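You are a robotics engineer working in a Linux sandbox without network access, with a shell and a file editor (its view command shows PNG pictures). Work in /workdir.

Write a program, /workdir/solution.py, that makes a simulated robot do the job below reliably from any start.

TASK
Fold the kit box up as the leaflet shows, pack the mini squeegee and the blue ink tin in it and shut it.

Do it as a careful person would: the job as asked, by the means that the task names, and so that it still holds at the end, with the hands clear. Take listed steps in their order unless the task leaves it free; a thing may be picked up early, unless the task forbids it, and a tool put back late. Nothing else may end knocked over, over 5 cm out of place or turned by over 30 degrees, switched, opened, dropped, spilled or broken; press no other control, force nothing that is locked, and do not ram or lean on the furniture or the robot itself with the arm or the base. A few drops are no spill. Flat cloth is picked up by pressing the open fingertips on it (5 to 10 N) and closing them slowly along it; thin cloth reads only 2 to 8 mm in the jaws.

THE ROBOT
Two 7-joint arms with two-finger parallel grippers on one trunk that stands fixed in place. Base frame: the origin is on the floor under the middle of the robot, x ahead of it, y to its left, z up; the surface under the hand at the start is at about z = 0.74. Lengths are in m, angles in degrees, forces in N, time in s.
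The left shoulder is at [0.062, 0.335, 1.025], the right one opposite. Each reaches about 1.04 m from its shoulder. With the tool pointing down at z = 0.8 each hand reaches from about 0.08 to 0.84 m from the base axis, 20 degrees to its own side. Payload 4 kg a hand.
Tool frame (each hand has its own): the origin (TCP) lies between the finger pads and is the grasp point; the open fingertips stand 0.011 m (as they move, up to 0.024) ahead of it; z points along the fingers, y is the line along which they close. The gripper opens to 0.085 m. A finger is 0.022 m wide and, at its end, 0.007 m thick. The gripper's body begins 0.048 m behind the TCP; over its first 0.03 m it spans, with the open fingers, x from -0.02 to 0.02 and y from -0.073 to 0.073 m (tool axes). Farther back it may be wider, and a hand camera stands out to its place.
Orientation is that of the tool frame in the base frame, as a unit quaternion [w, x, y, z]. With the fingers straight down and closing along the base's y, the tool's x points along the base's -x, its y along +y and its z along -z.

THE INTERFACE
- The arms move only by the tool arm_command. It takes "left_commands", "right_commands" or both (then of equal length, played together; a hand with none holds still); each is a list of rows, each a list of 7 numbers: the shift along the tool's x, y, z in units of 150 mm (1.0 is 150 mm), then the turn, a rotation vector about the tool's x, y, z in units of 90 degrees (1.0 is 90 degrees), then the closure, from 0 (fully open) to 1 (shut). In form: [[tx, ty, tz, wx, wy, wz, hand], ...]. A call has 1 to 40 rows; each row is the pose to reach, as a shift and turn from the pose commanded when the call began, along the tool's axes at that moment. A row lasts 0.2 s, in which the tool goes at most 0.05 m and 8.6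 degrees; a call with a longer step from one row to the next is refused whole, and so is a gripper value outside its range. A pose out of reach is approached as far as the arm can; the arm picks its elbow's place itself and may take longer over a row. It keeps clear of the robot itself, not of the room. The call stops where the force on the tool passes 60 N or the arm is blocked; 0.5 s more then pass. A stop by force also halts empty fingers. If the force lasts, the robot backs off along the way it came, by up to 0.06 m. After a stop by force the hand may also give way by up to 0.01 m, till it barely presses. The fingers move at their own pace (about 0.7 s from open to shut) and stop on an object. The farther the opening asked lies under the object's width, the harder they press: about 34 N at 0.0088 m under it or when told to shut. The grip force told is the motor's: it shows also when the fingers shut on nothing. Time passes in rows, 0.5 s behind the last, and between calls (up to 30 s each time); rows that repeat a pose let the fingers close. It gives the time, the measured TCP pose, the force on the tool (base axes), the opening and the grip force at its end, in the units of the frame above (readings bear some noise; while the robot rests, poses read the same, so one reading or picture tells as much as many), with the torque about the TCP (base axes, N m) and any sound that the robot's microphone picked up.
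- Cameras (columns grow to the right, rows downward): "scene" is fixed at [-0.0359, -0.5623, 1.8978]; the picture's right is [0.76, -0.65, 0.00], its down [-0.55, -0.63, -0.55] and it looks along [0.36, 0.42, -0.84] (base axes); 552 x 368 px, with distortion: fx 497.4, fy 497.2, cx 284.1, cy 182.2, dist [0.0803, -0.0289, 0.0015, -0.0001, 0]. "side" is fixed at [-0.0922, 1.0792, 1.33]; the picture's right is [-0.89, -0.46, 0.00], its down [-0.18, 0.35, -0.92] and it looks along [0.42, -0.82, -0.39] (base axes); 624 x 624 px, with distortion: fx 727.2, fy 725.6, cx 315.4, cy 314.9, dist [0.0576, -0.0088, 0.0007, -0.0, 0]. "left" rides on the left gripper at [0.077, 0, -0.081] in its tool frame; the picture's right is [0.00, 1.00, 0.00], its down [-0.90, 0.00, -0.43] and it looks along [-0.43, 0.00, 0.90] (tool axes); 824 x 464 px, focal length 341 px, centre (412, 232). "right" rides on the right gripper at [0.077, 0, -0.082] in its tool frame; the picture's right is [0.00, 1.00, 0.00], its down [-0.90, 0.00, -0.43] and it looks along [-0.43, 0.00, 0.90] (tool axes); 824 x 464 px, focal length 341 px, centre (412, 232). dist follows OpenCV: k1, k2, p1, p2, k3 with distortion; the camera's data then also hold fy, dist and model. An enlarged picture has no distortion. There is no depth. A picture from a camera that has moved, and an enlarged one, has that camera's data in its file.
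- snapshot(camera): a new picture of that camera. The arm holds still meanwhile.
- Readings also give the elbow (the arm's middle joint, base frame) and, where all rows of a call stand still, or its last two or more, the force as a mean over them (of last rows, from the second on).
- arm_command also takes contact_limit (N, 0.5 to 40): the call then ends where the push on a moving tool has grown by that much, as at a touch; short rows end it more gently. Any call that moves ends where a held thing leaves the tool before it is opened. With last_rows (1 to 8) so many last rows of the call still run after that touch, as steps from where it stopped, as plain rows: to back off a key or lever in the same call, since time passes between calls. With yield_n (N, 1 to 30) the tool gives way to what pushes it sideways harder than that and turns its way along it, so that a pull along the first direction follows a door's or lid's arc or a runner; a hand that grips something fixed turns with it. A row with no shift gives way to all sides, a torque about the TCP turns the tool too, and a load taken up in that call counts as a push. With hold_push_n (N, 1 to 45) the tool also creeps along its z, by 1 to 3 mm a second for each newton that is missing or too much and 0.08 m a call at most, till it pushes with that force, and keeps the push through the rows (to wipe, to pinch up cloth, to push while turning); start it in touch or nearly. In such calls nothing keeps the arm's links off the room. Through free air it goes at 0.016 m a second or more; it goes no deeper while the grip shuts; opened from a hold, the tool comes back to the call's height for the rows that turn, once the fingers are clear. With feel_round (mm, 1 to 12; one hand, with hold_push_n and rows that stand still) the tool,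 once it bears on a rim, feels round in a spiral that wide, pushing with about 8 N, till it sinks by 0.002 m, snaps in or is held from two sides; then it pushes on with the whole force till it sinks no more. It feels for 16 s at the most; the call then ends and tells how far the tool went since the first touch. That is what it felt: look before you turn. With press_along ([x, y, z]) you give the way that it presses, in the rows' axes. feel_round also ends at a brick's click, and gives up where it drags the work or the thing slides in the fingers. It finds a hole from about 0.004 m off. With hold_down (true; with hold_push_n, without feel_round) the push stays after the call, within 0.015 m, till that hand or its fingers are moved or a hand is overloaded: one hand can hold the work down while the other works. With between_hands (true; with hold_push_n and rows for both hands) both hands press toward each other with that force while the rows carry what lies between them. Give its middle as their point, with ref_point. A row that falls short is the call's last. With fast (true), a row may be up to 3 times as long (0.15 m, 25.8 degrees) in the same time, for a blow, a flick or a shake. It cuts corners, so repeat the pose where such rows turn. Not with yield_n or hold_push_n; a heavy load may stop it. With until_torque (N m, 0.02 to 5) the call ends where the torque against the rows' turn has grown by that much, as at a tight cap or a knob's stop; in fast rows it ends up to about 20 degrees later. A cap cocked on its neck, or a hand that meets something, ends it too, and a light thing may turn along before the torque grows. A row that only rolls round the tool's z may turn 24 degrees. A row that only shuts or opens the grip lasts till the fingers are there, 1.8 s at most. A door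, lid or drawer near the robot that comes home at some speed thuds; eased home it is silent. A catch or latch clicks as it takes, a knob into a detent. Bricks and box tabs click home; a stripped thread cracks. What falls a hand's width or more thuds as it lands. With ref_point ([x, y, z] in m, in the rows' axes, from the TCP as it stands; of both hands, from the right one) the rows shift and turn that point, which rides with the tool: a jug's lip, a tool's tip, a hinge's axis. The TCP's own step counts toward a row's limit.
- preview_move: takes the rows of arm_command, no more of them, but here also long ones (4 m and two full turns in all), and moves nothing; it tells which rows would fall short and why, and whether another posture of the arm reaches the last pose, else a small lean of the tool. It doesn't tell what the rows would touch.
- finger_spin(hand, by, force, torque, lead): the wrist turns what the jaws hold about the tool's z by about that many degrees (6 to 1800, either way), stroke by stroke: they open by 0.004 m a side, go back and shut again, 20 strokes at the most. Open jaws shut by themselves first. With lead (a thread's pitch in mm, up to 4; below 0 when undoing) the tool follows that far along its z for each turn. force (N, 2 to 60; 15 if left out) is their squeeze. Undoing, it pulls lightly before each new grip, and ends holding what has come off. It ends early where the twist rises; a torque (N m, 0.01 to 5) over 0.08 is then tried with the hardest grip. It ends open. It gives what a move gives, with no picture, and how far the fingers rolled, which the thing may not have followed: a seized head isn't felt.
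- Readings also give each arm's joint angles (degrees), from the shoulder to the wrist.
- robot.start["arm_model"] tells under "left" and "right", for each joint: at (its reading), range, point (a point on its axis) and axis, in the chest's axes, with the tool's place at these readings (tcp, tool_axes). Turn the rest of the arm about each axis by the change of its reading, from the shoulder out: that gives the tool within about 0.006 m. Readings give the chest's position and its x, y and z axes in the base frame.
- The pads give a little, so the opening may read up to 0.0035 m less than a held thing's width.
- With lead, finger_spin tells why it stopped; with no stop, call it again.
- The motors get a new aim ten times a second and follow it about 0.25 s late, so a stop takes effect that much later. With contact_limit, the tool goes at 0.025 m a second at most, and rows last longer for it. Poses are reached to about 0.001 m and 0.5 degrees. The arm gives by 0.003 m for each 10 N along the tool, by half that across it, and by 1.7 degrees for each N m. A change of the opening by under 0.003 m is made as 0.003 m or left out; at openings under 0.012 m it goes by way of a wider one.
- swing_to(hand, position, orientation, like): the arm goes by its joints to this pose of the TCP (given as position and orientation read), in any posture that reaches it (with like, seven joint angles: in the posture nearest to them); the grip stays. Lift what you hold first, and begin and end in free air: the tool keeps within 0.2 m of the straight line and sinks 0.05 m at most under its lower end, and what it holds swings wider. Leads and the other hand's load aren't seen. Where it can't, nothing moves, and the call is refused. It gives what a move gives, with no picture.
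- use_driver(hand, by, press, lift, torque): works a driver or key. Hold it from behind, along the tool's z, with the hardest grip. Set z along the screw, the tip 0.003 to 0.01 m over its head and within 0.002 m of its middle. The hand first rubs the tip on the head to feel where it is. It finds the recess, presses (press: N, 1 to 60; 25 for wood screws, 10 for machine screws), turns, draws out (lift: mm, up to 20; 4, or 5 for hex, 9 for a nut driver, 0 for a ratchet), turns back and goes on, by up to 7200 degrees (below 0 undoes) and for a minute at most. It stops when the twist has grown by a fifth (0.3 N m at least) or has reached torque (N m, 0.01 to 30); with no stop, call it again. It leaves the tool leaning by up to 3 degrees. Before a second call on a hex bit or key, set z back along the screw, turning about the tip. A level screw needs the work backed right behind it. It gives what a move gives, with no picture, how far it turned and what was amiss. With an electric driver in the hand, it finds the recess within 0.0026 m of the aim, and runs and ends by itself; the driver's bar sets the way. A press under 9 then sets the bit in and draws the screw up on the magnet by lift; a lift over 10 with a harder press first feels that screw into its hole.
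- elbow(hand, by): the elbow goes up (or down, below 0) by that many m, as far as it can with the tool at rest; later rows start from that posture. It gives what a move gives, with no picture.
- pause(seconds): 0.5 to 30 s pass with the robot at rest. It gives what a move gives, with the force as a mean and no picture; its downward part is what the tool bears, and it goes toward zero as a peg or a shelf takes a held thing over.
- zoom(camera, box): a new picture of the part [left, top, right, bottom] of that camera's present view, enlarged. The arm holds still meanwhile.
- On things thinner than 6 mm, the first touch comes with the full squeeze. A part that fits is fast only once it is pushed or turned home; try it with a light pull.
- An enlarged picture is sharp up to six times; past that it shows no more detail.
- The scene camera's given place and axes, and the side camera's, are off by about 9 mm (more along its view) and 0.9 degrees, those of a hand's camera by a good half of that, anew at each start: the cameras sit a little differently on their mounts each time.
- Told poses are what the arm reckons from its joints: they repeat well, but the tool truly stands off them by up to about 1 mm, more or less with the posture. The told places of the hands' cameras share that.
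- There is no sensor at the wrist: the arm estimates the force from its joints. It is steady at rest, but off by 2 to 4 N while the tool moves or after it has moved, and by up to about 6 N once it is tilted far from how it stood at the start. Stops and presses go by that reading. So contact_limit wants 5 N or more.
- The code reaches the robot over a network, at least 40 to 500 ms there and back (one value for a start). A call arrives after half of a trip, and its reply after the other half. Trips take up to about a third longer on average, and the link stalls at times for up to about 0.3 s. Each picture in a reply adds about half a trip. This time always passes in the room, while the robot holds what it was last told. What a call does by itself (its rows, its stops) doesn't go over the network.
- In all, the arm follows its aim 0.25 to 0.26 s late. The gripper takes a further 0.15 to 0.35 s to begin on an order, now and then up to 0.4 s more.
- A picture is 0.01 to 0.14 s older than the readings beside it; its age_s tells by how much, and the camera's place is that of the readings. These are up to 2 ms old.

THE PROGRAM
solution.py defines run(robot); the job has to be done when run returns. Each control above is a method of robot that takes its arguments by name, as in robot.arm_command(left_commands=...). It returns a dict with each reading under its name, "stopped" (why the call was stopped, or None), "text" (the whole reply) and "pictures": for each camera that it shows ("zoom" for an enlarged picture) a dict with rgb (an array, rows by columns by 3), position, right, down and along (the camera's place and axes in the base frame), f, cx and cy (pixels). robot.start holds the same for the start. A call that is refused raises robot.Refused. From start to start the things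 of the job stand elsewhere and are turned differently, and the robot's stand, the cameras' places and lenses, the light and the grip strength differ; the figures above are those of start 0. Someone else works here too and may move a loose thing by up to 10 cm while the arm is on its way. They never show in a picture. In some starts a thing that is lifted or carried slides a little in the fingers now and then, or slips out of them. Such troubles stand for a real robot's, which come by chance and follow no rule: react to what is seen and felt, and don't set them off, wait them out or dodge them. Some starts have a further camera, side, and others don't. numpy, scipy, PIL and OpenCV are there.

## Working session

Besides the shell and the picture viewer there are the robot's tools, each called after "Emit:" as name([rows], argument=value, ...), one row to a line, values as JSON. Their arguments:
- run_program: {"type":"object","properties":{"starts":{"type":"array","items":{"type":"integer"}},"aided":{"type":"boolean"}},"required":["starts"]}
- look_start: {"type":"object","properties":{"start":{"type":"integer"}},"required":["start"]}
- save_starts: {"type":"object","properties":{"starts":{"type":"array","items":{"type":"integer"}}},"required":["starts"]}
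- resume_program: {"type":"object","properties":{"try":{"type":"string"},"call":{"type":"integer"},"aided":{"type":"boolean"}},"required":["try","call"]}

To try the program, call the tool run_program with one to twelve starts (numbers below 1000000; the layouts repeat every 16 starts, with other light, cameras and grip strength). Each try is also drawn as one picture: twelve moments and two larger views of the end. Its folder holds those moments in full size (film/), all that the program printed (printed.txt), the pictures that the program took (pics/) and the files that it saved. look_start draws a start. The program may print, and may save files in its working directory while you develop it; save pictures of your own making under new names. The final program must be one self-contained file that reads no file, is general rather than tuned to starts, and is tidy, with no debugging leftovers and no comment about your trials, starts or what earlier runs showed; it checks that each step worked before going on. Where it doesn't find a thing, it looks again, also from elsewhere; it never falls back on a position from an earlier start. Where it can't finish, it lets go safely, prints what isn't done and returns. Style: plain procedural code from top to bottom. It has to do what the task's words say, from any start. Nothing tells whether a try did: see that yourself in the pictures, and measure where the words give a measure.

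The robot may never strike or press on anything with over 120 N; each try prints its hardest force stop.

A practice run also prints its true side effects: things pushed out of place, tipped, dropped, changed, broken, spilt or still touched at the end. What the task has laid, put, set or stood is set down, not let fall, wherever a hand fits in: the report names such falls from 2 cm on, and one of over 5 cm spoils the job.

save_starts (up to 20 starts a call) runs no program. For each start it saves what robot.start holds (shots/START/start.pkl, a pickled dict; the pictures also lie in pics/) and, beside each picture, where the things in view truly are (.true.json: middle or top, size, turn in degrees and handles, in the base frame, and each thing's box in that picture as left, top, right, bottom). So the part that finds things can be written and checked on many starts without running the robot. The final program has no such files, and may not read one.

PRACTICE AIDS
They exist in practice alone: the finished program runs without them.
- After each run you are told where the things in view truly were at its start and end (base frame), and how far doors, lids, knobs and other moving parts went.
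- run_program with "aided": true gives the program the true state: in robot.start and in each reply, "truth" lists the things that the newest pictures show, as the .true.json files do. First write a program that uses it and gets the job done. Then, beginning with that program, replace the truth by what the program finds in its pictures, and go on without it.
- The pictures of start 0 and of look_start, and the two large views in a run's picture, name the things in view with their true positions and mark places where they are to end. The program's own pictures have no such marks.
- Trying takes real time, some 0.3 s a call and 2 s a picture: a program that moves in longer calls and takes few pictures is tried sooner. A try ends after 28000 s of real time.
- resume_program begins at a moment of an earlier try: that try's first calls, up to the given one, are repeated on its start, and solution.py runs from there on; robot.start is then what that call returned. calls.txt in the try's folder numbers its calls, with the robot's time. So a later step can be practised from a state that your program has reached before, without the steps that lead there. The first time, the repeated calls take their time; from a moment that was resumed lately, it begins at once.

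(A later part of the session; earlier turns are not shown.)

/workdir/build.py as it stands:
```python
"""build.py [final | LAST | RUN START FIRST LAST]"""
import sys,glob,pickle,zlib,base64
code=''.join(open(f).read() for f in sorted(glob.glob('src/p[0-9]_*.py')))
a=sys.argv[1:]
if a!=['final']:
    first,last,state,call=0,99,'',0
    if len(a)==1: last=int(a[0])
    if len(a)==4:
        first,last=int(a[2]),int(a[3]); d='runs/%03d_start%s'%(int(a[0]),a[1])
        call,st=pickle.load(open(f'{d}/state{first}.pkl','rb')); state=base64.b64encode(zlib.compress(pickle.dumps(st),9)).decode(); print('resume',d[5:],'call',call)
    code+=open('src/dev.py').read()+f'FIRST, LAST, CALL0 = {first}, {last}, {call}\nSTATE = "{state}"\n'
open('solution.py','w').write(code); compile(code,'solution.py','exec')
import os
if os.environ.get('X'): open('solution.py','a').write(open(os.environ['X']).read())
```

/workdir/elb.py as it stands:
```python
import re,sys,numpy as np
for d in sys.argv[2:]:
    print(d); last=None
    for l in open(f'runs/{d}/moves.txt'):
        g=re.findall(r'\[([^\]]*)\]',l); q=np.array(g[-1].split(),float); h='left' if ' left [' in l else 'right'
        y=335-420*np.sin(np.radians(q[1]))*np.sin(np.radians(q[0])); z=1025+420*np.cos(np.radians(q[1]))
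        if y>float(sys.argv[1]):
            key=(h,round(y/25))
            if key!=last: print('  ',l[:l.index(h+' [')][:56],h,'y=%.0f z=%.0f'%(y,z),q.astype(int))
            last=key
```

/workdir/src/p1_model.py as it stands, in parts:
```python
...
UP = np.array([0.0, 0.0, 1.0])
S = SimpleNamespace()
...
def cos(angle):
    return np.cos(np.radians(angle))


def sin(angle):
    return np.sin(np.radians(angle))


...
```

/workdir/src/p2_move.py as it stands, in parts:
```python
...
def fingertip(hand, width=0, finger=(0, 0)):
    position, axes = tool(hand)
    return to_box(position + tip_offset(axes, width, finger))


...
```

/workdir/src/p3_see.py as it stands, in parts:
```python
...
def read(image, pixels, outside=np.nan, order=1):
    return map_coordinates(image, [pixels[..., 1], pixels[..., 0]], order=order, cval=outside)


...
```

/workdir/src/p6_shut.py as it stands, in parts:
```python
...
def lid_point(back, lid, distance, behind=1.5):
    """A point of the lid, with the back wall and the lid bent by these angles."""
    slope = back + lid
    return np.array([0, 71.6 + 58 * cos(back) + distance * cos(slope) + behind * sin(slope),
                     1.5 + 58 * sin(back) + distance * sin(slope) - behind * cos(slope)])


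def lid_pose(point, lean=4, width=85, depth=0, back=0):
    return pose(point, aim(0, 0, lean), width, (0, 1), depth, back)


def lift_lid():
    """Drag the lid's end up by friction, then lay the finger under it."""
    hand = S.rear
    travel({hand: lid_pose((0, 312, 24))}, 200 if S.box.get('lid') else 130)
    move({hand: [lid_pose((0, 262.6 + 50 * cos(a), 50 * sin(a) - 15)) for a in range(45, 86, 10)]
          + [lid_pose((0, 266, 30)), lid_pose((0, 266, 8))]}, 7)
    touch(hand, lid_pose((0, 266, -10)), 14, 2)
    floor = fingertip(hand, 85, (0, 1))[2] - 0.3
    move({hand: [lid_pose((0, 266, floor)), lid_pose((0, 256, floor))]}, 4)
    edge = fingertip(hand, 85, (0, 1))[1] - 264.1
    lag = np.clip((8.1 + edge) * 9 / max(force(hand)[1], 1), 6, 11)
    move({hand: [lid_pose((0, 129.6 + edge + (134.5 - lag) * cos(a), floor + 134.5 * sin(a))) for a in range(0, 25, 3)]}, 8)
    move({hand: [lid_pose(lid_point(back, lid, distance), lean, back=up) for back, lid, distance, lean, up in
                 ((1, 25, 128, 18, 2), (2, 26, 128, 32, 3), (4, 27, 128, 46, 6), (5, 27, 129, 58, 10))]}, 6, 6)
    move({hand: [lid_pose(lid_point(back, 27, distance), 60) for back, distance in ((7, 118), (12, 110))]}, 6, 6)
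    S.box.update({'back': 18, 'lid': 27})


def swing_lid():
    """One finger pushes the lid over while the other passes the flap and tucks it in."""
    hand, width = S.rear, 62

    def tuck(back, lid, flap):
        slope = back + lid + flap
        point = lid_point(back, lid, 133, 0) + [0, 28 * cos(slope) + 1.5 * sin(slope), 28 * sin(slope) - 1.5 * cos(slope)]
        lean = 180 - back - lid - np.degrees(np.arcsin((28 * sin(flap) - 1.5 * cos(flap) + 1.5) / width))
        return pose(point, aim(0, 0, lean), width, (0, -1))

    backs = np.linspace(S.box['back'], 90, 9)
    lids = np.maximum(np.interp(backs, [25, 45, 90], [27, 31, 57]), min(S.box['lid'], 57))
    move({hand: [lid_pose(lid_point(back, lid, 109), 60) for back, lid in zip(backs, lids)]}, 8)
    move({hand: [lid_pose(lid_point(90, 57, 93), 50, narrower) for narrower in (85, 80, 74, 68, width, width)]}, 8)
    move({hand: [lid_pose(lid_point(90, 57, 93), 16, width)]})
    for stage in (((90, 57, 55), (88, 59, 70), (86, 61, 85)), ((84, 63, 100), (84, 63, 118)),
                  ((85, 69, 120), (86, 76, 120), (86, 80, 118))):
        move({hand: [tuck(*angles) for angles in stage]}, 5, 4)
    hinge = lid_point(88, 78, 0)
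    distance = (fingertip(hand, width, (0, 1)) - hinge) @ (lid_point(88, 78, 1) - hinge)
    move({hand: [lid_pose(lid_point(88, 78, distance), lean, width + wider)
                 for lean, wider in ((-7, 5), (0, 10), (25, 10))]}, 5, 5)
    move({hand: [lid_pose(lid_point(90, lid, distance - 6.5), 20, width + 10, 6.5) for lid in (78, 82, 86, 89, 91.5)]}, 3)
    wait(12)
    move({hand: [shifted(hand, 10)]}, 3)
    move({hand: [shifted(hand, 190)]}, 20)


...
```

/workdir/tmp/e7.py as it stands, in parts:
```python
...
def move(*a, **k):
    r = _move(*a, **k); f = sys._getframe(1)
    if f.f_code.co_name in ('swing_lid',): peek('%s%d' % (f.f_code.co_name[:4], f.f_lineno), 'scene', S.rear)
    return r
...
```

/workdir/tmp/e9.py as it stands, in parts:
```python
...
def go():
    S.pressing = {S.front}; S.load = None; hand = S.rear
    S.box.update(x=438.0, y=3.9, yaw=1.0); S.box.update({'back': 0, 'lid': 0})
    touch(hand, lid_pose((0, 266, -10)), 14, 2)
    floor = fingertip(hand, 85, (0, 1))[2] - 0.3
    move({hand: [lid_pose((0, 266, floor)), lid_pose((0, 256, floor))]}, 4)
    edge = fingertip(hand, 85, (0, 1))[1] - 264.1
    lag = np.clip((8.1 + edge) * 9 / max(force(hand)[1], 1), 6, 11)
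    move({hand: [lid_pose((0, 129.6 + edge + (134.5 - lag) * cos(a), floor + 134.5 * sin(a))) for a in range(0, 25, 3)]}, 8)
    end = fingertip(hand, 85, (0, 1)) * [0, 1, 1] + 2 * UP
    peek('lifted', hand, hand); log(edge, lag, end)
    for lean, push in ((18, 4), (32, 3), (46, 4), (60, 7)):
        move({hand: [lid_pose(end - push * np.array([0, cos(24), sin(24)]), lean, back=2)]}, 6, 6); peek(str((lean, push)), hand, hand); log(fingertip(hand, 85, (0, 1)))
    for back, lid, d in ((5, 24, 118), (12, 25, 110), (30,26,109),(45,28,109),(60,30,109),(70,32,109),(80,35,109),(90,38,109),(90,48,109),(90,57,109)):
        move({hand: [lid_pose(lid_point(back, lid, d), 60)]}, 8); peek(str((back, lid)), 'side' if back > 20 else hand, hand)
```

```bash
cd /workdir && cat src/p4_place.py
```

```text
# ---------------------------------------------------------------- finding things and making room

def look_from(hand, x, y, height):
    """A view from above, the camera on the hand's outer side."""
    travel({hand: upright(x, y, height, 90 if hand == 'left' else -90)})
    return look(hand)


def find_blank(views):
    for view in views:
        learn_card(view)
    if len(S.card) < 2:
        return False
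    starts = [search_box(views, dict(x=460, y=150, yaw=0, mirror=mirror), 264, np.arange(-90, 90, 6))
              for mirror in (1, -1)]
    fits = [fit_box(views, start, True) for start in starts]
    S.box, mounts = max(fits, key=lambda fit: np.subtract(*agreement(views, *fit)))
    return convincing(views, S.box, mounts)


def survey():
    """Find the blank, the items, the table's edge and what stands behind; calibrate both cameras."""
    travel({'left': upright(490, 380, 300, 90), 'right': upright(490, -350, 300, -90)})
    views = [look('left'), look('right'), look_from('right', 480, -70, 300)]
    if not find_blank(views):
        views += [look_from('left', 500, 560, 320), look_from('right', 460, 100, 320)]
        if not find_blank(views):
            raise GiveUp('the flat box is not to be seen')

    y = to_base([0, 58, 0])[1]
    close = []
    for spread, height, azimuth in ((210, 190, 0), (190, 140, 90)):
        travel({'left': upright(460, y + spread, height, azimuth),
                'right': upright(460, y - spread, height, -azimuth)}, 190)
        close += [look(hand) for hand in HANDS]
    S.box, S.mounts = fit_box(views + close, S.box, True)
    if not convincing(views + close, S.box):
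        raise GiveUp('the flat box has not the shape that the leaflet shows')

    bare, seen = map_table(views + close)
    S.edge = MAP_X[np.argmax(patches(bare, 5)[:, abs(MAP_Y - 100) < 400].mean(1) > 0.3)]
    end = MAP_Y[np.argmax(patches(bare, 5)[abs(MAP_X - S.edge - 250) < 150].mean(0) > 0.5)]
    for name in ITEMS:
        S.items[name] = sight(name, views + close, (480, -50), 480)
    for name in ITEMS:
        if S.items[name] is None:
            search_item(name)
    free = bare | (distance_from(footprint(S.box)) < 10)
    for name, item in S.items.items():
        free |= np.linalg.norm(MAP - item[:2], axis=2) < ITEMS[name][0] / 2 + 20
    S.room = distance_from(patches(~free, 9) | (MAP < [S.edge, end]).any(2))
    S.clearance = distance_from(patches(seen & ~free & (MAP > [S.edge + 300, end]).all(2), 9))


def work_place():
    """Between the arms, with room for a finger at the table's edge and for a hand at the leaflet."""
    blocked = (S.clearance[:, abs(MAP_Y - 40) < 200] == 0).any(1)
    behind = MAP_X[np.argmax(blocked)] if blocked.any() else MAP_X[-1]
    return {**S.box, 'x': max(S.edge + 175, min(behind - 205, 470)), 'y': 0, 'yaw': 0}


def slide_way(goal):
    """Places of the blank as it turns about its middle on its way to the goal."""
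    def middle(box):
        return (box_axes(box) @ [0, 58, 0])[:2] + [box['x'], box['y']]
    a, b = [np.r_[middle(box), box['yaw']] for box in (S.box, goal)]
    way = []
    for x, y, yaw in np.linspace(a, b, int(np.linalg.norm((b - a) * [1, 1, 4]) / 30) + 2):
        x, y = np.array([x, y]) - middle({**goal, 'x': 0, 'y': 0, 'yaw': yaw})
        way.append({**goal, 'x': x, 'y': y, 'yaw': yaw})
    return way


def make_room(boxes):
    """Set aside each item that lies where the blank or the fingers at its edges will be."""
    gap = distance_from(np.any([footprint(box) for box in boxes], 0))
    for name in (TIN, SQUEEGEE):
        radius = np.hypot(*ITEMS[name][:2]) / 2 if name == SQUEEGEE else ITEMS[name][0] / 2
        for attempt in range(5):
            if at_cell(gap, S.items[name]) > radius + 18:
                break
            if attempt == 4:
                raise GiveUp(f'the {name} stays in the way')
            pick_up(name, 30)
            reach = np.linalg.norm(MAP - shoulder('right'), axis=2)
            apart = np.linalg.norm(MAP - S.items[neighbour(name)][:2], axis=2)
            margin = np.min([gap - radius - 35, 10 * (S.room - radius - 35), S.clearance - 110,
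                             apart - 120, reach - 310, 590 - reach], 0)
            cost = np.linalg.norm(MAP - S.items[name][:2], axis=2) + 50 * np.maximum(0, -margin)
            spot = MAP[np.unravel_index(cost.argmin(), cost.shape)]
            put_down(name, spot, bearing('right', spot), 0, 30)


def slide_blank(goal):
    """Draw the flat blank to the work place under two fingertips that keep an even push.

    The fingertips creep over the card by a quarter of the way, and are set so as to cross no crease.
    """
    for attempt in range(6):
        off = np.array([S.box['x'] - goal['x'], S.box['y'] - goal['y'], 3 * S.box['yaw']])
        if np.linalg.norm(off) < 10 + 3 * attempt:
            return
        creep = np.clip(to_box(np.array([goal['x'], goal['y'], TABLE]))[1] / 4, -36, 36)
        grips = {S.front: np.array([0, -166 - creep / 2, 3]), S.rear: np.array([0, 222 - creep / 2, 3])}
        axes = {hand: reaching(hand, to_base(point)) @ aim(90 * np.sign(point[1])) for hand, point in grips.items()}
        travel({hand: pose(point + 110 * UP, axes[hand], 85) for hand, point in grips.items()})
        locate(S.rear)
        travel({hand: pose(point + 12 * UP, axes[hand]) for hand, point in grips.items()}, 100)
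        offsets = {}
        for hand, point in grips.items():
            touch(hand, pose(point - 10 * UP, axes[hand]))
            offsets[hand] = S.aim[hand][0] - to_base(point) - 5 * UP
        for box in [S.box] * 2 + slide_way(goal):
            try:
                move({hand: [(offsets[hand] + box_axes(box) @ point + [box['x'], box['y'], TABLE], axes[hand], 0)]
                      for hand, point in grips.items()}, 8)
            except GiveUp:
                break
            S.box = box
            for hand in grips:
                offsets[hand][2] -= np.clip((23 - force(hand)[2]) / 3.5, -4, 4)
        move({hand: [(tool(hand)[0] + 20 * UP, axes[hand], 0)] for hand in grips})
        travel({S.front: over_front(), S.rear: over_back()})
        locate(S.rear)
    raise GiveUp('the blank does not slide to the work place')


# ---------------------------------------------------------------- handling the items

def search_item(name):
    """Look for an item from above where it was last, then all over the table."""
    places = [(480, -200), (480, -400), (480, 0), (400, -100), (580, -300), (450, 150)]
    if S.items[name] is not None:
        places.insert(0, np.clip(S.items[name][:2] - [0, 40], [450, -450], [550, 150]))
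    stand_by('left')
    for x, y in places:
        found = sight(name, [look_from('right', x, y, 280)], (x, y + 100), 400)
        if found is not None:
            S.items[name] = found
            return
    raise GiveUp(f'the {name} is not to be seen')


def neighbour(name):
    return TIN if name == SQUEEGEE else SQUEEGEE


def openness(name):
    """Maps of the distance from standing card and from the other item."""
    item, size = S.items[neighbour(name)], np.array(ITEMS[neighbour(name)][:2])
    covered = (abs((MAP - item[:2]) @ turn(UP, item[2])[:2, :2]) < size / 2).all(2)
    return distance_from(footprint(S.box, 15)), distance_from(covered)


def jaw_room(name, middle, azimuth, spaces):
    """The room round the jaws; the box's walls stand high enough to meet the wider knuckles."""
    line = np.outer(np.linspace(-1, 1, 13), heading(azimuth + 90))
    return min(at_cell(space, middle[:2] + (ITEMS[name][1] / 2 + reach) * line) for space, reach in zip(spaces, (26, 15)))


def wrist_cost(item, azimuth):
    """How badly a turn of the right wrist suits its joint and the camera's distance from the leaflet."""
    twist = abs((azimuth - bearing('right', item) + 180) % 360 - 180)
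    return twist / 10 + max(0, twist - 130) + 2 * max(0, 55 - at_cell(S.clearance, item[:2] + 90 * heading(azimuth)))


def grasp_azimuths(name):
    return S.items[name][2] + np.array([0, 180]) if name == SQUEEGEE else S.box['yaw'] + np.arange(0, 360, 15)


def grasp(name, spaces):
    """The pose that puts the open fingertips low on both sides of an item, and the room that they have."""
    item, width = S.items[name], ITEMS[name][1]
    rooms = {azimuth: jaw_room(name, item, azimuth, spaces) for azimuth in grasp_azimuths(name)}
    azimuth = min(rooms, key=lambda azimuth: wrist_cost(item, azimuth) + 10 * max(0, 30 - rooms[azimuth]))
    axes = reaching('right', item) @ upright(0, 0, 0, azimuth)[1]
    floor = 3 * (at_cell(distance_from(footprint(S.box)), item) < 1)
    tip = np.r_[item[:2], TABLE + floor + 4 + 0.4 * width * abs(axes[2, 1])]
    return tip - tip_length(width) * axes[:, 2], axes, width + np.clip(rooms[azimuth], 14, 26), rooms[azimuth]


def draw_clear(name, spaces):
    """Draw an item that leaves no room for the jaws into the open, under the shut fingertips."""
    hand, item = 'right', S.items[name]

    def merit(way):
        spot = item[:2] + way[0] * heading(way[1])
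        gap = min(at_cell(space, spot) for space in (*spaces, S.room)) - ITEMS[name][1] / 2
        room = max(jaw_room(name, spot, azimuth, spaces) for azimuth in grasp_azimuths(name))
        return min(room, 3 * gap, 26) - way[0] / 10

    def at(distance, height):
        return upright(*(item[:2] + (7 + distance) * heading(away)), height, azimuth, 0)

    far, away = max(((far, away) for far in range(10, 56, 5) for away in range(0, 360, 10)), key=merit)
    azimuth = min(away, away + 180, key=lambda azimuth: wrist_cost(item, azimuth))
    travel({hand: at(0, 60)})
    touch(hand, at(0, 8), 6, 4)
    height = fingertip(hand)[2]
    move({hand: [at(0, height)] * 3 + [at(far + 2, height)]}, 4, hold_push_n=9)
    move({hand: [shifted(hand, 90)]})
    S.items[name] = item + np.r_[far * heading(away), 0]


def pick_up(name, lift):
    """Grip an item across its width with the right hand and raise it."""
    hand, width, spaces, blocked = 'right', ITEMS[name][1], openness(name), 0
    for _ in range(12):
        item = S.items[name]
        if np.linalg.norm(S.aim['left'][0][:2] - item[:2]) < 380:
            stand_by('left')
        position, axes, wide, _ = grasp(name, spaces)
        travel({hand: (position + 90 * UP, axes, wide)})
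        seen = sight(name, [look(hand)], item, 170)
        if seen is None:
            search_item(name)
            continue
        S.items[name] = seen
        if np.linalg.norm(seen[:2] - item[:2]) > 15 or name == SQUEEGEE and abs(sin(seen[2] - item[2])) > 0.2:
            continue
        position, axes, wide, room = grasp(name, spaces)
        if room < 14 or blocked > 1:
            draw_clear(name, spaces)
            blocked = 0
            continue
        travel({hand: (position + 22 * UP, axes, wide)}, 90)
        if touch(hand, (position, axes, wide), 8, 4):
            blocked += 1
        else:
            move({hand: [shifted(hand, 0, width - 10)]})
            S.load = name if abs(opening(hand) - width) < 7 else None
            if S.load and not move({hand: [shifted(hand, lift)]}, 20) and abs(opening(hand) - width) < 7:
                return
            S.load = None
        move({hand: [shifted(hand, 0, wide)]})
        move({hand: [shifted(hand, 90)]})
    raise GiveUp(f'the {name} does not stay in the jaws')


def put_down(name, spot, azimuth, floor, height):
    """Carry the held item to a spot, set it down, and see where it lies. False if it slipped out."""
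    hand, width = 'right', ITEMS[name][1]
    position, axes, _ = upright(*spot, floor + 4, azimuth, width)
    above = (height - floor) * UP
    lost = move({hand: way_over(hand, (position + above, axes, width - 10), height)}, 25, 6) or opening(hand) < width - 7
    if not lost:
        held = sight(name, [look(hand)], spot, 100, height)
        if held is not None and np.linalg.norm(held[:2] - spot) < 35:
            position[:2] += spot - held[:2]
        lost = move({hand: [(position + above, axes, width - 10), (position + 16 * UP, axes, width - 10)]}, 15)
    if not lost:
        touch(hand, (position - 6 * UP, axes, width - 10), 6, 3)
        lost = opening(hand) < width - 7
    S.load = None
    S.items[name] = np.r_[tool(hand)[0][:2], azimuth]
    move({hand: [shifted(hand, 0, width + 12)]})
    move({hand: [shifted(hand, TABLE + 135 - S.aim[hand][0][2])]}, 25)
    seen = sight(name, [look(hand)], S.items[name], 170, floor)
    if seen is None:
        search_item(name)
    else:
        S.items[name] = seen
    return not lost
```

```bash
cd /workdir && cat src/p5_fold.py; cat mont.py show.sh; ls runs | tail -20
```

```text
# ---------------------------------------------------------------- folding

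def over_front():
    return pose((0, -170, 130), aim(-90), 85)


def over_back():
    return pose((0, 170, 130), aim(90), 85)


def over_lid():
    return pose((0, 320, 140), aim(90), 85)


def hold(hand, point, axes, width, push=40, finger=(0, 0), depth=0):
    """Press the box down at a point; the other hand's camera watches where it ends up."""
    def at(rise):
        return pose(np.array(point) + rise * UP, axes, width, finger, depth)
    for _ in range(3):
        travel({hand: at(130 - point[2])})
        locate(other(hand))
        travel({hand: at(18)})
        touch(hand, at(-8))
        if abs(tool(hand)[0][2] - at(0)[0][2]) < 9:
            press_down(hand, push)
            locate(other(hand))
            if np.linalg.norm(tool(hand)[0] - at(0)[0]) < 16:
                return
    raise GiveUp('no hold on the card')


def lift_edge(hand, crease, out, length, axes, first=24):
    """Raise a flat panel to about 70 degrees.

    One finger presses on the cut edge and drags it up by friction; the bent panel then stays
    a little off the table, so the fingertip can get under it and sweep it up.
    """
    def at(distance, height):
        return pose((*(np.array(crease) + np.array(out) * distance), height), axes, 70, out)

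    def distance_now():
        return (fingertip(hand, 70, out)[:2] - crease) @ out

    travel({hand: at(length + 5, 18)})
    touch(hand, at(length + 5, -6), 6, 2)
    floor = fingertip(hand, 70, out)[2] - 0.3
    move({hand: [at(length + 3, floor), at(length - 6.5, floor)]}, 4)
    edge = distance_now() - length
    lag = np.clip((6.5 + edge) * 9 / max(force(hand)[:2] @ out, 1), 6, 11)
    move({hand: [at(edge + (length - lag) * cos(a), floor + length * sin(a)) for a in np.linspace(0, first, 7)]}, 7)
    edge = np.clip(distance_now() - length * cos(first), edge - 1.5, edge)
    under = [at(length + 3, floor + length * sin(first - 4)), at(length + 5, floor + 1), at(edge + length - 5, floor + 1)]
    sweep = [at(edge + (length - np.interp(a, [10, 40], [5, 3])) * cos(a), floor + length * sin(a) - 5)
             for a in range(10, 71, 5)]
    move({hand: under + sweep}, 7)


def overbend(hand, name, crease, out, length, radius, peak, dwell):
    """Bend a side panel far past upright and keep it there, so that it springs back upright."""
    axes = aim(90, 4 * out[0])

    def at(angle, gap=0):
        distance = radius * cos(angle) + 1.5 * sin(angle)
        height = 1.5 + (radius + gap) * sin(angle) - 1.5 * cos(angle) + 0.6 * gap
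        return pose((*(np.array(crease) + np.array(out) * distance), height), axes, 70, out)

    def angle_now():
        point = fingertip(hand, 70, out)
        distance, height = (point[:2] - crease) @ out, point[2] - 1.5
        return np.degrees(np.arctan2(height, distance) + np.arcsin(1.5 / np.hypot(distance, height)))

    if S.box.get(name, 0) < 35:
        lift_edge(hand, crease, out, length, axes)
    else:
        travel({hand: at(S.box[name] - 25)})
        move({hand: [at(a) for a in np.arange(S.box[name] - 20, 90, 8)] + [at(90)]}, 7)
    asked = peak + 4
    move({hand: [at(a) for a in np.linspace(90, asked, 10)]}, 7)
    for _ in range(3):
        if angle_now() > peak - 2 or force(hand)[2] > 24:
            break
        asked += min(10, 1.8 * (peak - angle_now()))
        move({hand: [at(asked)]}, 3)
    wait(dwell)
    move({hand: [at(a, 4) for a in np.linspace(peak, 80, 6)] + [at(55, 10)]}, 15)


def raise_sides():
    travel({S.front: over_front(), S.rear: over_back()})
    for s in (-1, 1):
        hold(S.front, (-22 * s, -48, 3), aim(-90, 0, -40), 42)
        for attempt in range(4):
            overbend(S.rear, ('side', s), (86.4 * s, 30), (s, 0), 58.3, 44, 154 + attempt, 14)
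            travel({S.rear: over_back()})
            locate(S.rear, {('side', s): 89, ('ear', s, 1): -38, ('ear', s, -1): -38})
            if 93 - 2 * attempt < S.box['side', s] < 105:
                break
        else:
            raise GiveUp('a side does not stay up')


def sweep_ear(hand, s, t):
    """Push an ear round its upright crease with the shut fingers, well past square, and wait."""
    def at(angle, height=10, gap=0):
        normal, along = np.array([s * cos(angle), t * sin(angle)]), np.array([-s * sin(angle), t * cos(angle)])
        half = max(abs(normal) @ [12.5, 7.5], abs(normal) @ [6.5, 11])
        point = np.array([87 * s, 68.3 * t]) + 48 * along + (half + 1.5 + gap) * normal
        lean = (12 * s * np.clip(1.5 * cos(angle), -1, 1), t * np.interp(angle, [-20, 90], [3, 10]))
        return pose((*point, height), aim(90 * t, *lean))

    start = min(S.box['ear', s, t], -10) - 24
    travel({hand: at(start, 18, 8)}, 100)
    move({hand: [at(a) for a in np.linspace(start, 150, 21)]}, 10)
    wait(10)
    move({hand: [at(a) for a in np.linspace(150, 70, 8)] + [at(70, 100)]}, 15)


def fold_ears():
    for hand, t, viewpoint in ((S.rear, 1, over_back), (S.front, -1, over_front)):
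        if hand == S.front:
            travel({hand: over_front()})
            hold(S.rear, (0, 35, 3), aim(180, 0, 35), 0, 35)
        todo = (1, -1)
        for _ in range(3):
            for s in todo:
                sweep_ear(hand, s, t)
            travel({hand: viewpoint()})
            locate(hand, {('ear', s, t): 86 for s in todo})
            todo = [s for s in todo if S.box['ear', s, t] < 45]
            if not todo:
                break
        else:
            raise GiveUp('an ear does not stay in')


def inner_wall_point(front, inner, distance, behind=0):
    """A point of the inner wall, with the front wall and the inner wall at these slopes."""
    top = (front + inner) / 2
    v = 71.6 + 58.3 * cos(front) + 6.7 * cos(top) + distance * cos(inner) + behind * sin(inner)
    w = 1.5 + 58.3 * sin(front) + 6.7 * sin(top) + distance * sin(inner) - behind * cos(inner)
    return np.array([0, -v, w])


def raise_front():
    """Lift the inner wall, pinch it and carry it up, so that the front wall follows."""
    hand, out = S.front, (0, -1)
    for _ in range(4):
        lift_edge(hand, (0, -133.3), out, 59.5, aim(0, 0, -4), 36)
        move({hand: [pose((0, -133.3 - d, w), aim(0, 0, -4), 70, out) for d, w in ((10, 48), (3, 42))]}, 7)
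        for width in (70, 55, 40, 25, 12):
            move({hand: [pose(inner_wall_point(0, 90, 36, 1.5), aim(0), width, out)] * 2})
        move({hand: [pose(inner_wall_point(0, 90, 36), aim(0))] * 5})
        if opening(hand) > 1.2:
            move({hand: [pose(inner_wall_point(a, 90, 36), aim(0)) for a in range(5, 91, 5)]}, 10)
            wait(5)
            move({hand: [pose(inner_wall_point(a, 90, 36), aim(0)) for a in range(85, 59, -5)]}, 10)
        move({hand: [shifted(hand, 0, 60)]})
        move({hand: [shifted(hand, 45)]})
        travel({hand: pose((0, -190, 170), aim(0), 85)}, 160)
        locate(hand, {'front': 48, 'top': 8, 'inner': 20})
        if S.box['front'] > 25:
            return
    raise GiveUp('the front wall does not come up')


def press_wall_top():
    """Bear on the wall's top with the other hand and ease the jaws, so that the inner wall can sink."""
    axes = aim(180, -35)
    travel({S.rear: pose((-100, 20, 100), axes)})
    move({S.rear: [pose((-100, -67, 90), axes), pose((-60, -67, 76), axes)]})
    touch(S.rear, pose((-60, -67, 48), axes), 8)
    press_down(S.rear, 40)
    for width in (11, 0, 11, 0):
        move({S.front: [shifted(S.front, 0, width)]})


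def roll_inner_wall():
    """Push the inner wall over and down, and press its tabs home.

    The tabs drag on the floor of the box; rocking the shut jaws walks them up to their slots.
    """
    hand = S.front

    def at(point, lean, width, depth=0):
        return pose(point, aim(0, 0, -lean), width, (0, 1), depth)

    def pinch(inner, lean, extra=0):
        reach = np.interp(lean, [-12, 0, 25], [37, 32, 30])
        v = -64.9 + reach * sin(inner - 90) - 1.5 * cos(inner - 90)
        w = 59.8 + reach * cos(inner - 90) + 1.5 * sin(inner - 90)
        width = (v + 73.1) / cos(lean) if lean > 0 else (v + 73.1) * cos(lean) - (60 - w) * sin(lean)
        return at((0, v, w), lean, width + extra)

    def squeeze(inner, lean):
        return (*pinch(inner, lean)[:2], 0)

    travel({hand: at((0, -150, 95), 30, 85, 6.5)})
    move({hand: [at(inner_wall_point(front, inner, 30, 1.5), 30, 85, np.interp(inner, [140, 170], [6.5, 0]))
                 for front, inner in ((50, 75), (62, 95), (72, 115), (80, 135), (85, 155), (88, 170), (89, 180))]}, 7)
    move({hand: [pinch(180, 30, extra) for extra in (35, 30, 25, 20, 15, 10, 5, 0, 0, 0)]}, 7)
    move({hand: [pinch(inner, lean) for inner, lean in ((190, 29), (200, 25), (210, 20), (220, 13), (230, 4),
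                                                        (238, -5), (245, -12)) for _ in range(2)]}, 4, 3)
    move({hand: [squeeze(255, -12)] * 3})
    S.clicks = 0
    for _ in range(4):
        move({hand: [squeeze(270, lean) for lean in (3, 3, -12, -12, 3, 3, -12, -12, 3, 3, 0)]}, 4, 3)
        for _ in range(8):
            if S.clicks > 1 or force(hand)[2] > 27:
                break
            move({hand: [shifted(hand, -3)]})
        move({hand: [squeeze(270, 0)]}, 6)
        if S.clicks > 1:
            break
    else:
        press_wall_top()
    move({hand: [shifted(hand, 0, 34)] * 2})
    move({hand: [shifted(hand, 70)]})
    if not S.clicks:
        raise GiveUp('the tabs of the inner wall do not click into their slots')


def fold_front():
    """Raise the front wall, roll the inner wall in, and press on the top to seat the tabs fully."""
    raise_front()
    roll_inner_wall()
    S.box.update({'front': 90, 'top': 90, 'inner': 90})
    travel({S.front: pose((0, -67, 72), aim(0))}, 72)
    touch(S.front, pose((0, -67, 48), aim(0)), 25)
    travel({S.front: over_front()})
    locate(S.front)


def raise_wings():
    travel({S.rear: over_lid()})
    for s in (-1, 1):
        hold(S.front, (-22 * s, 158, 3), aim(-90, 0, -28), 42)
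        for attempt in range(4):
            overbend(S.rear, ('wing', s), (82 * s, 218), (s, 0), 49, 38, 163 + attempt, 10)
            travel({S.rear: over_lid()})
            locate(S.rear, {('wing', s): 99})
            if 92 < S.box['wing', s] < 120:
                break
        else:
            raise GiveUp('a wing of the lid does not stay up')


def raise_flap():
    """Fold the flap only just past square: its spring is what keeps the lid shut."""
    hold(S.front, (0, 30, 3), aim(-90, 0, -15), 42)
    for _ in range(4):
        def at(distance, height):
            return pose((0, 262.6 + distance, height), aim(0, 0, 4), 70, (0, 1))
        lift_edge(S.rear, (0, 262.6), (0, 1), 49.4, aim(0, 0, 4))
        move({S.rear: [at(8, 40), at(-2, 38), at(-8, 38)]}, 7)
        wait(3)
        move({S.rear: [at(1, 40), at(20, 40), at(45, 40), at(45, 80)]}, 15)
        travel({S.rear: over_lid()})
        locate(S.rear, {'flap': 58})
        if S.box['flap'] > 40:
            return
    raise GiveUp('the flap of the lid does not stay up')


import sys,glob,cv2,numpy as np
run=sorted(glob.glob('runs/%03d_*'%int(sys.argv[1])))[0]
pat=sys.argv[2] if len(sys.argv)>2 else 'zoom'
cols=int(sys.argv[3]) if len(sys.argv)>3 else 3
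fs=[f for f in sorted(glob.glob(run+'/pics/*.png')) if any(p in f.split('/')[-1] for p in pat.split(',')) and not f.split('/')[-1].startswith('000')] if pat!='film' else sorted(glob.glob(run+'/film/*.png'))
if len(sys.argv)>4: fs=eval('fs['+sys.argv[4]+']')
W=1500//cols; ims=[]
for f in fs:
    im=cv2.imread(f); H=int(W*im.shape[0]/im.shape[1]); im=cv2.resize(im,(W,H),interpolation=cv2.INTER_AREA)
    cv2.putText(im,f.split('/')[-1][:-4],(3,14),0,0.5,(0,255,255),1); ims.append(im)
rows=[]
for i in range(0,len(ims),cols):
    r=ims[i:i+cols]; H=max(x.shape[0] for x in r)
    r=[np.vstack([x,np.zeros((H-x.shape[0],W,3),np.uint8)]) for x in r]+[np.zeros((H,W,3),np.uint8)]*(cols-len(r))
    rows.append(np.hstack(r))
cv2.imwrite('tmp/a.png',np.vstack(rows)); print(len(fs))
#!/bin/bash
# show.sh RUN : short logs
for d in runs/$1_start*; do echo "== $d: $(tail -2 $d/printed.txt | cut -c1-150)"; cut -c1-200 $d/log.txt | sed 's/(1 is at the shoulder)//' | awk '/OOR/{n++; if(n>4) next} {print}' | grep -v " hold  \|STEP\|${2:-zzzz}"; python3 elb.py 520 ${d#runs/} | tail -n +2; done
048_start5
048_start8
048_start9
049_start13
050_start13
051_start13
052_start13
053_start13
054_start13
055_start1
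055_start12
055_start15
055_start3
055_start4
055_start6
056_start1
057_start1
058_start1
059_start1
060_start1
```

```bash
cd /workdir && cp src/p6_shut.py tmp/p6_before_lidfix.py && python3 - <<'E'
s=open('src/p6_shut.py').read()
a=s.index("    move({hand: [lid_pose(lid_point(back, lid, distance), lean, back=up)")
b=s.index("def swing_lid")
s=s[:a]+'''    end = fingertip(hand, 85, (0, 1)) * [0, 1, 1] + 2 * UP
    move({hand: [lid_pose(end - push * np.array([0, cos(24), sin(24)]), lean, back=2)
                 for lean, push in ((18, 3), (32, 3), (46, 4), (60, 7))]}, 6, 6)
    move({hand: [lid_pose(lid_point(*place), 60) for place in ((5, 24, 118), (12, 25, 110))]}, 6, 6)
    S.box.update({'back': 18, 'lid': 25})


'''+s[b:]
s=s.replace('''    lids = np.maximum(np.interp(backs, [25, 45, 90], [27, 31, 57]), min(S.box['lid'], 57))
    move({hand: [lid_pose(lid_point(back, lid, 109), 60) for back, lid in zip(backs, lids)]}, 8)
''','''    lids = np.maximum(np.interp(backs, [20, 45, 70, 90], [25, 28, 32, 38]), min(S.box['lid'], 57))
    move({hand: [lid_pose(lid_point(back, lid, 109), 60) for back, lid in (*zip(backs, lids), (90, 57))]}, 8)
''')
open('src/p6_shut.py','w').write(s)
E
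python3 build.py 55 1 7 7; tail -5 runs/055_start1/log.txt; grep -n "STEP 7" runs/055_start*/log.txt
```

```text
resume 055_start1 call 273
366 t=906 inspect_lid  286/9 (437.0 0.7 -0.8) err 1.1 -0.6 -0.1 top=72/94 w-=79/104 e--=82/90
369 t=914 hold         281/9 (437.0 0.8 -0.6) err 1.2 -0.3 0.1 w-=76/104
373 t=921 hold         265/9 (437.0 0.2 -0.8) err 1.2 -0.8 -0.0 top=69/94 s-=98/91
395 t=989 inspect_lid  270/3 (437.0 -0.5 -1.4) err 1.1 -0.4 0.1 flap=59/46 w-=72/104
399 t=1002 END clicks 2
runs/055_start1/log.txt:55:273 t=644 STEP 7 shut_lid
runs/055_start12/log.txt:53:268 t=666 STEP 7 shut_lid
runs/055_start15/log.txt:58:298 t=799 STEP 7 shut_lid
runs/055_start3/log.txt:57:322 t=764 STEP 7 shut_lid
runs/055_start4/log.txt:60:311 t=724 STEP 7 shut_lid
runs/055_start6/log.txt:58:302 t=683 STEP 7 shut_lid
```

Emit:
resume_program(try="055_start1", call=273, aided=true)

```text
start 1: the program ran to its end; ended at 754 s after 38 calls; force stops 0; side effects: none; picture: runs/061_start1/film.png
truly, at the start (base frame, m): kit box middle [0.473, 0.141, 0.741], turned -177.0 degrees; mini squeegee middle [0.422, -0.268, 0.748], turned -22.0 degrees; kit box inside top [0.473, 0.14, 0.743], turned -177.0 degrees; blue ink tin middle [0.354, -0.185, 0.748], turned 89.0 degrees; kit box front wall middle [0.468, 0.242, 0.741], turned to -0.0 degrees (shut 90.0, open 0.0); kit box wall top middle [0.467, 0.274, 0.741], turned to -0.0 degrees (shut 90.0, open 0.0); kit box left front ear middle [0.584, 0.244, 0.741], turned to -0.0 degrees (shut 90.0, open 0.0); kit box inner wall middle [0.465, 0.306, 0.741], turned to -0.0 degrees (shut 90.0, open 0.0); kit box left side middle [0.588, 0.147, 0.741], turned to -0.0 degrees (shut 90.0, open 0.0);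 kit box right front ear middle [0.353, 0.234, 0.741], turned to -0.0 degrees (shut 90.0, open 0.0); kit box lid flap middle [0.486, -0.145, 0.741], turned to -0.0 degrees (shut 90.0, open 0.0); kit box right side middle [0.357, 0.136, 0.741], turned to -0.0 degrees (shut 90.0, open 0.0); box leaflet middle [0.727, 0.074, 0.873], turned -89.0 degrees; kit box back wall middle [0.477, 0.041, 0.741], turned to -0.0 degrees (shut 90.0, open 0.0); kit box right lid wing middle [0.378, -0.063, 0.741], turned to 0.0 degrees (shut 90.0, open 0.0); kit box left back ear middle [0.593, 0.049, 0.741], turned to 0.0 degrees (shut 90.0, open 0.0)
truly, at the end (base frame, m): kit box middle [0.436, 0.003, 0.741], turned -180.0 degrees; mini squeegee middle [0.438, -0.028, 0.751], turned 0.0 degrees; kit box inside top [0.436, 0.002, 0.743], turned -180.0 degrees; blue ink tin middle [0.439, 0.03, 0.751], turned -177.0 degrees; lid middle [0.78, -0.5, 0.821], turned -85.0 degrees; empty teal ink tub middle [0.78, -0.5, 0.781], turned -85.0 degrees; kit box wall top middle [0.436, 0.072, 0.799], turned to 91.7 degrees (shut 90.0, open 0.0); kit box front wall middle [0.436, 0.075, 0.771], turned to 89.5 degrees (shut 90.0, open 0.0); kit box left front ear middle [0.493, 0.072, 0.77], turned to 89.6 degrees (shut 90.0, open 0.0); kit box back wall middle [0.436, -0.069, 0.771], turned to 87.9 degrees (shut 90.0, open 0.0); kit box inner wall middle [0.436, 0.068, 0.771], turned to 87.7 degrees (shut 90.0, open 0.0); kit box left back ear middle [0.493, -0.065, 0.77], turned to 89.5 degrees (shut 90.0, open 0.0); kit box lid flap middle [0.436, 0.064, 0.775], turned to 87.5 degrees (shut 90.0, open 0.0); kit box right front ear middle [0.378, 0.071, 0.77], turned to 89.6 degrees (shut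 90.0, open 0.0); kit box right back ear middle [0.379, -0.066, 0.77], turned to 89.5 degrees (shut 90.0, open 0.0)
truly, parts that move: kit box front wall turns from 90 (shut) to 0 (open) degrees: -0 at the start, -0.1 to 90.5 on the way, 89.5 at the end; kit box wall top turns from 90 (shut) to 0 (open) degrees: -0 at the start, -0.3 to 98.1 on the way, 91.7 at the end; kit box left front ear turns from 90 (shut) to 0 (open) degrees: -0 at the start, -74.1 to 147.4 on the way, 89.6 at the end; kit box inner wall turns from 90 (shut) to 0 (open) degrees: -0 at the start, -4.7 to 99.8 on the way, 87.7 at the end; kit box left side turns from 90 (shut) to 0 (open) degrees: -0 at the start, -0 to 159.7 on the way, 90.1 at the end; kit box right front ear turns from 90 (shut) to 0 (open) degrees: -0 at the start, -72.4 to 146 on the way, 89.6 at the end; kit box lid flap turns from 90 (shut) to 0 (open) degrees: -0 at the start, -0 to 111.9 on the way, 87.5 at the end; kit box right side turns from 90 (shut) to 0 (open) degrees: -0 at the start, -0 to 159.2 on the way, 90 at the end
The box is folded, packed and shut.
```

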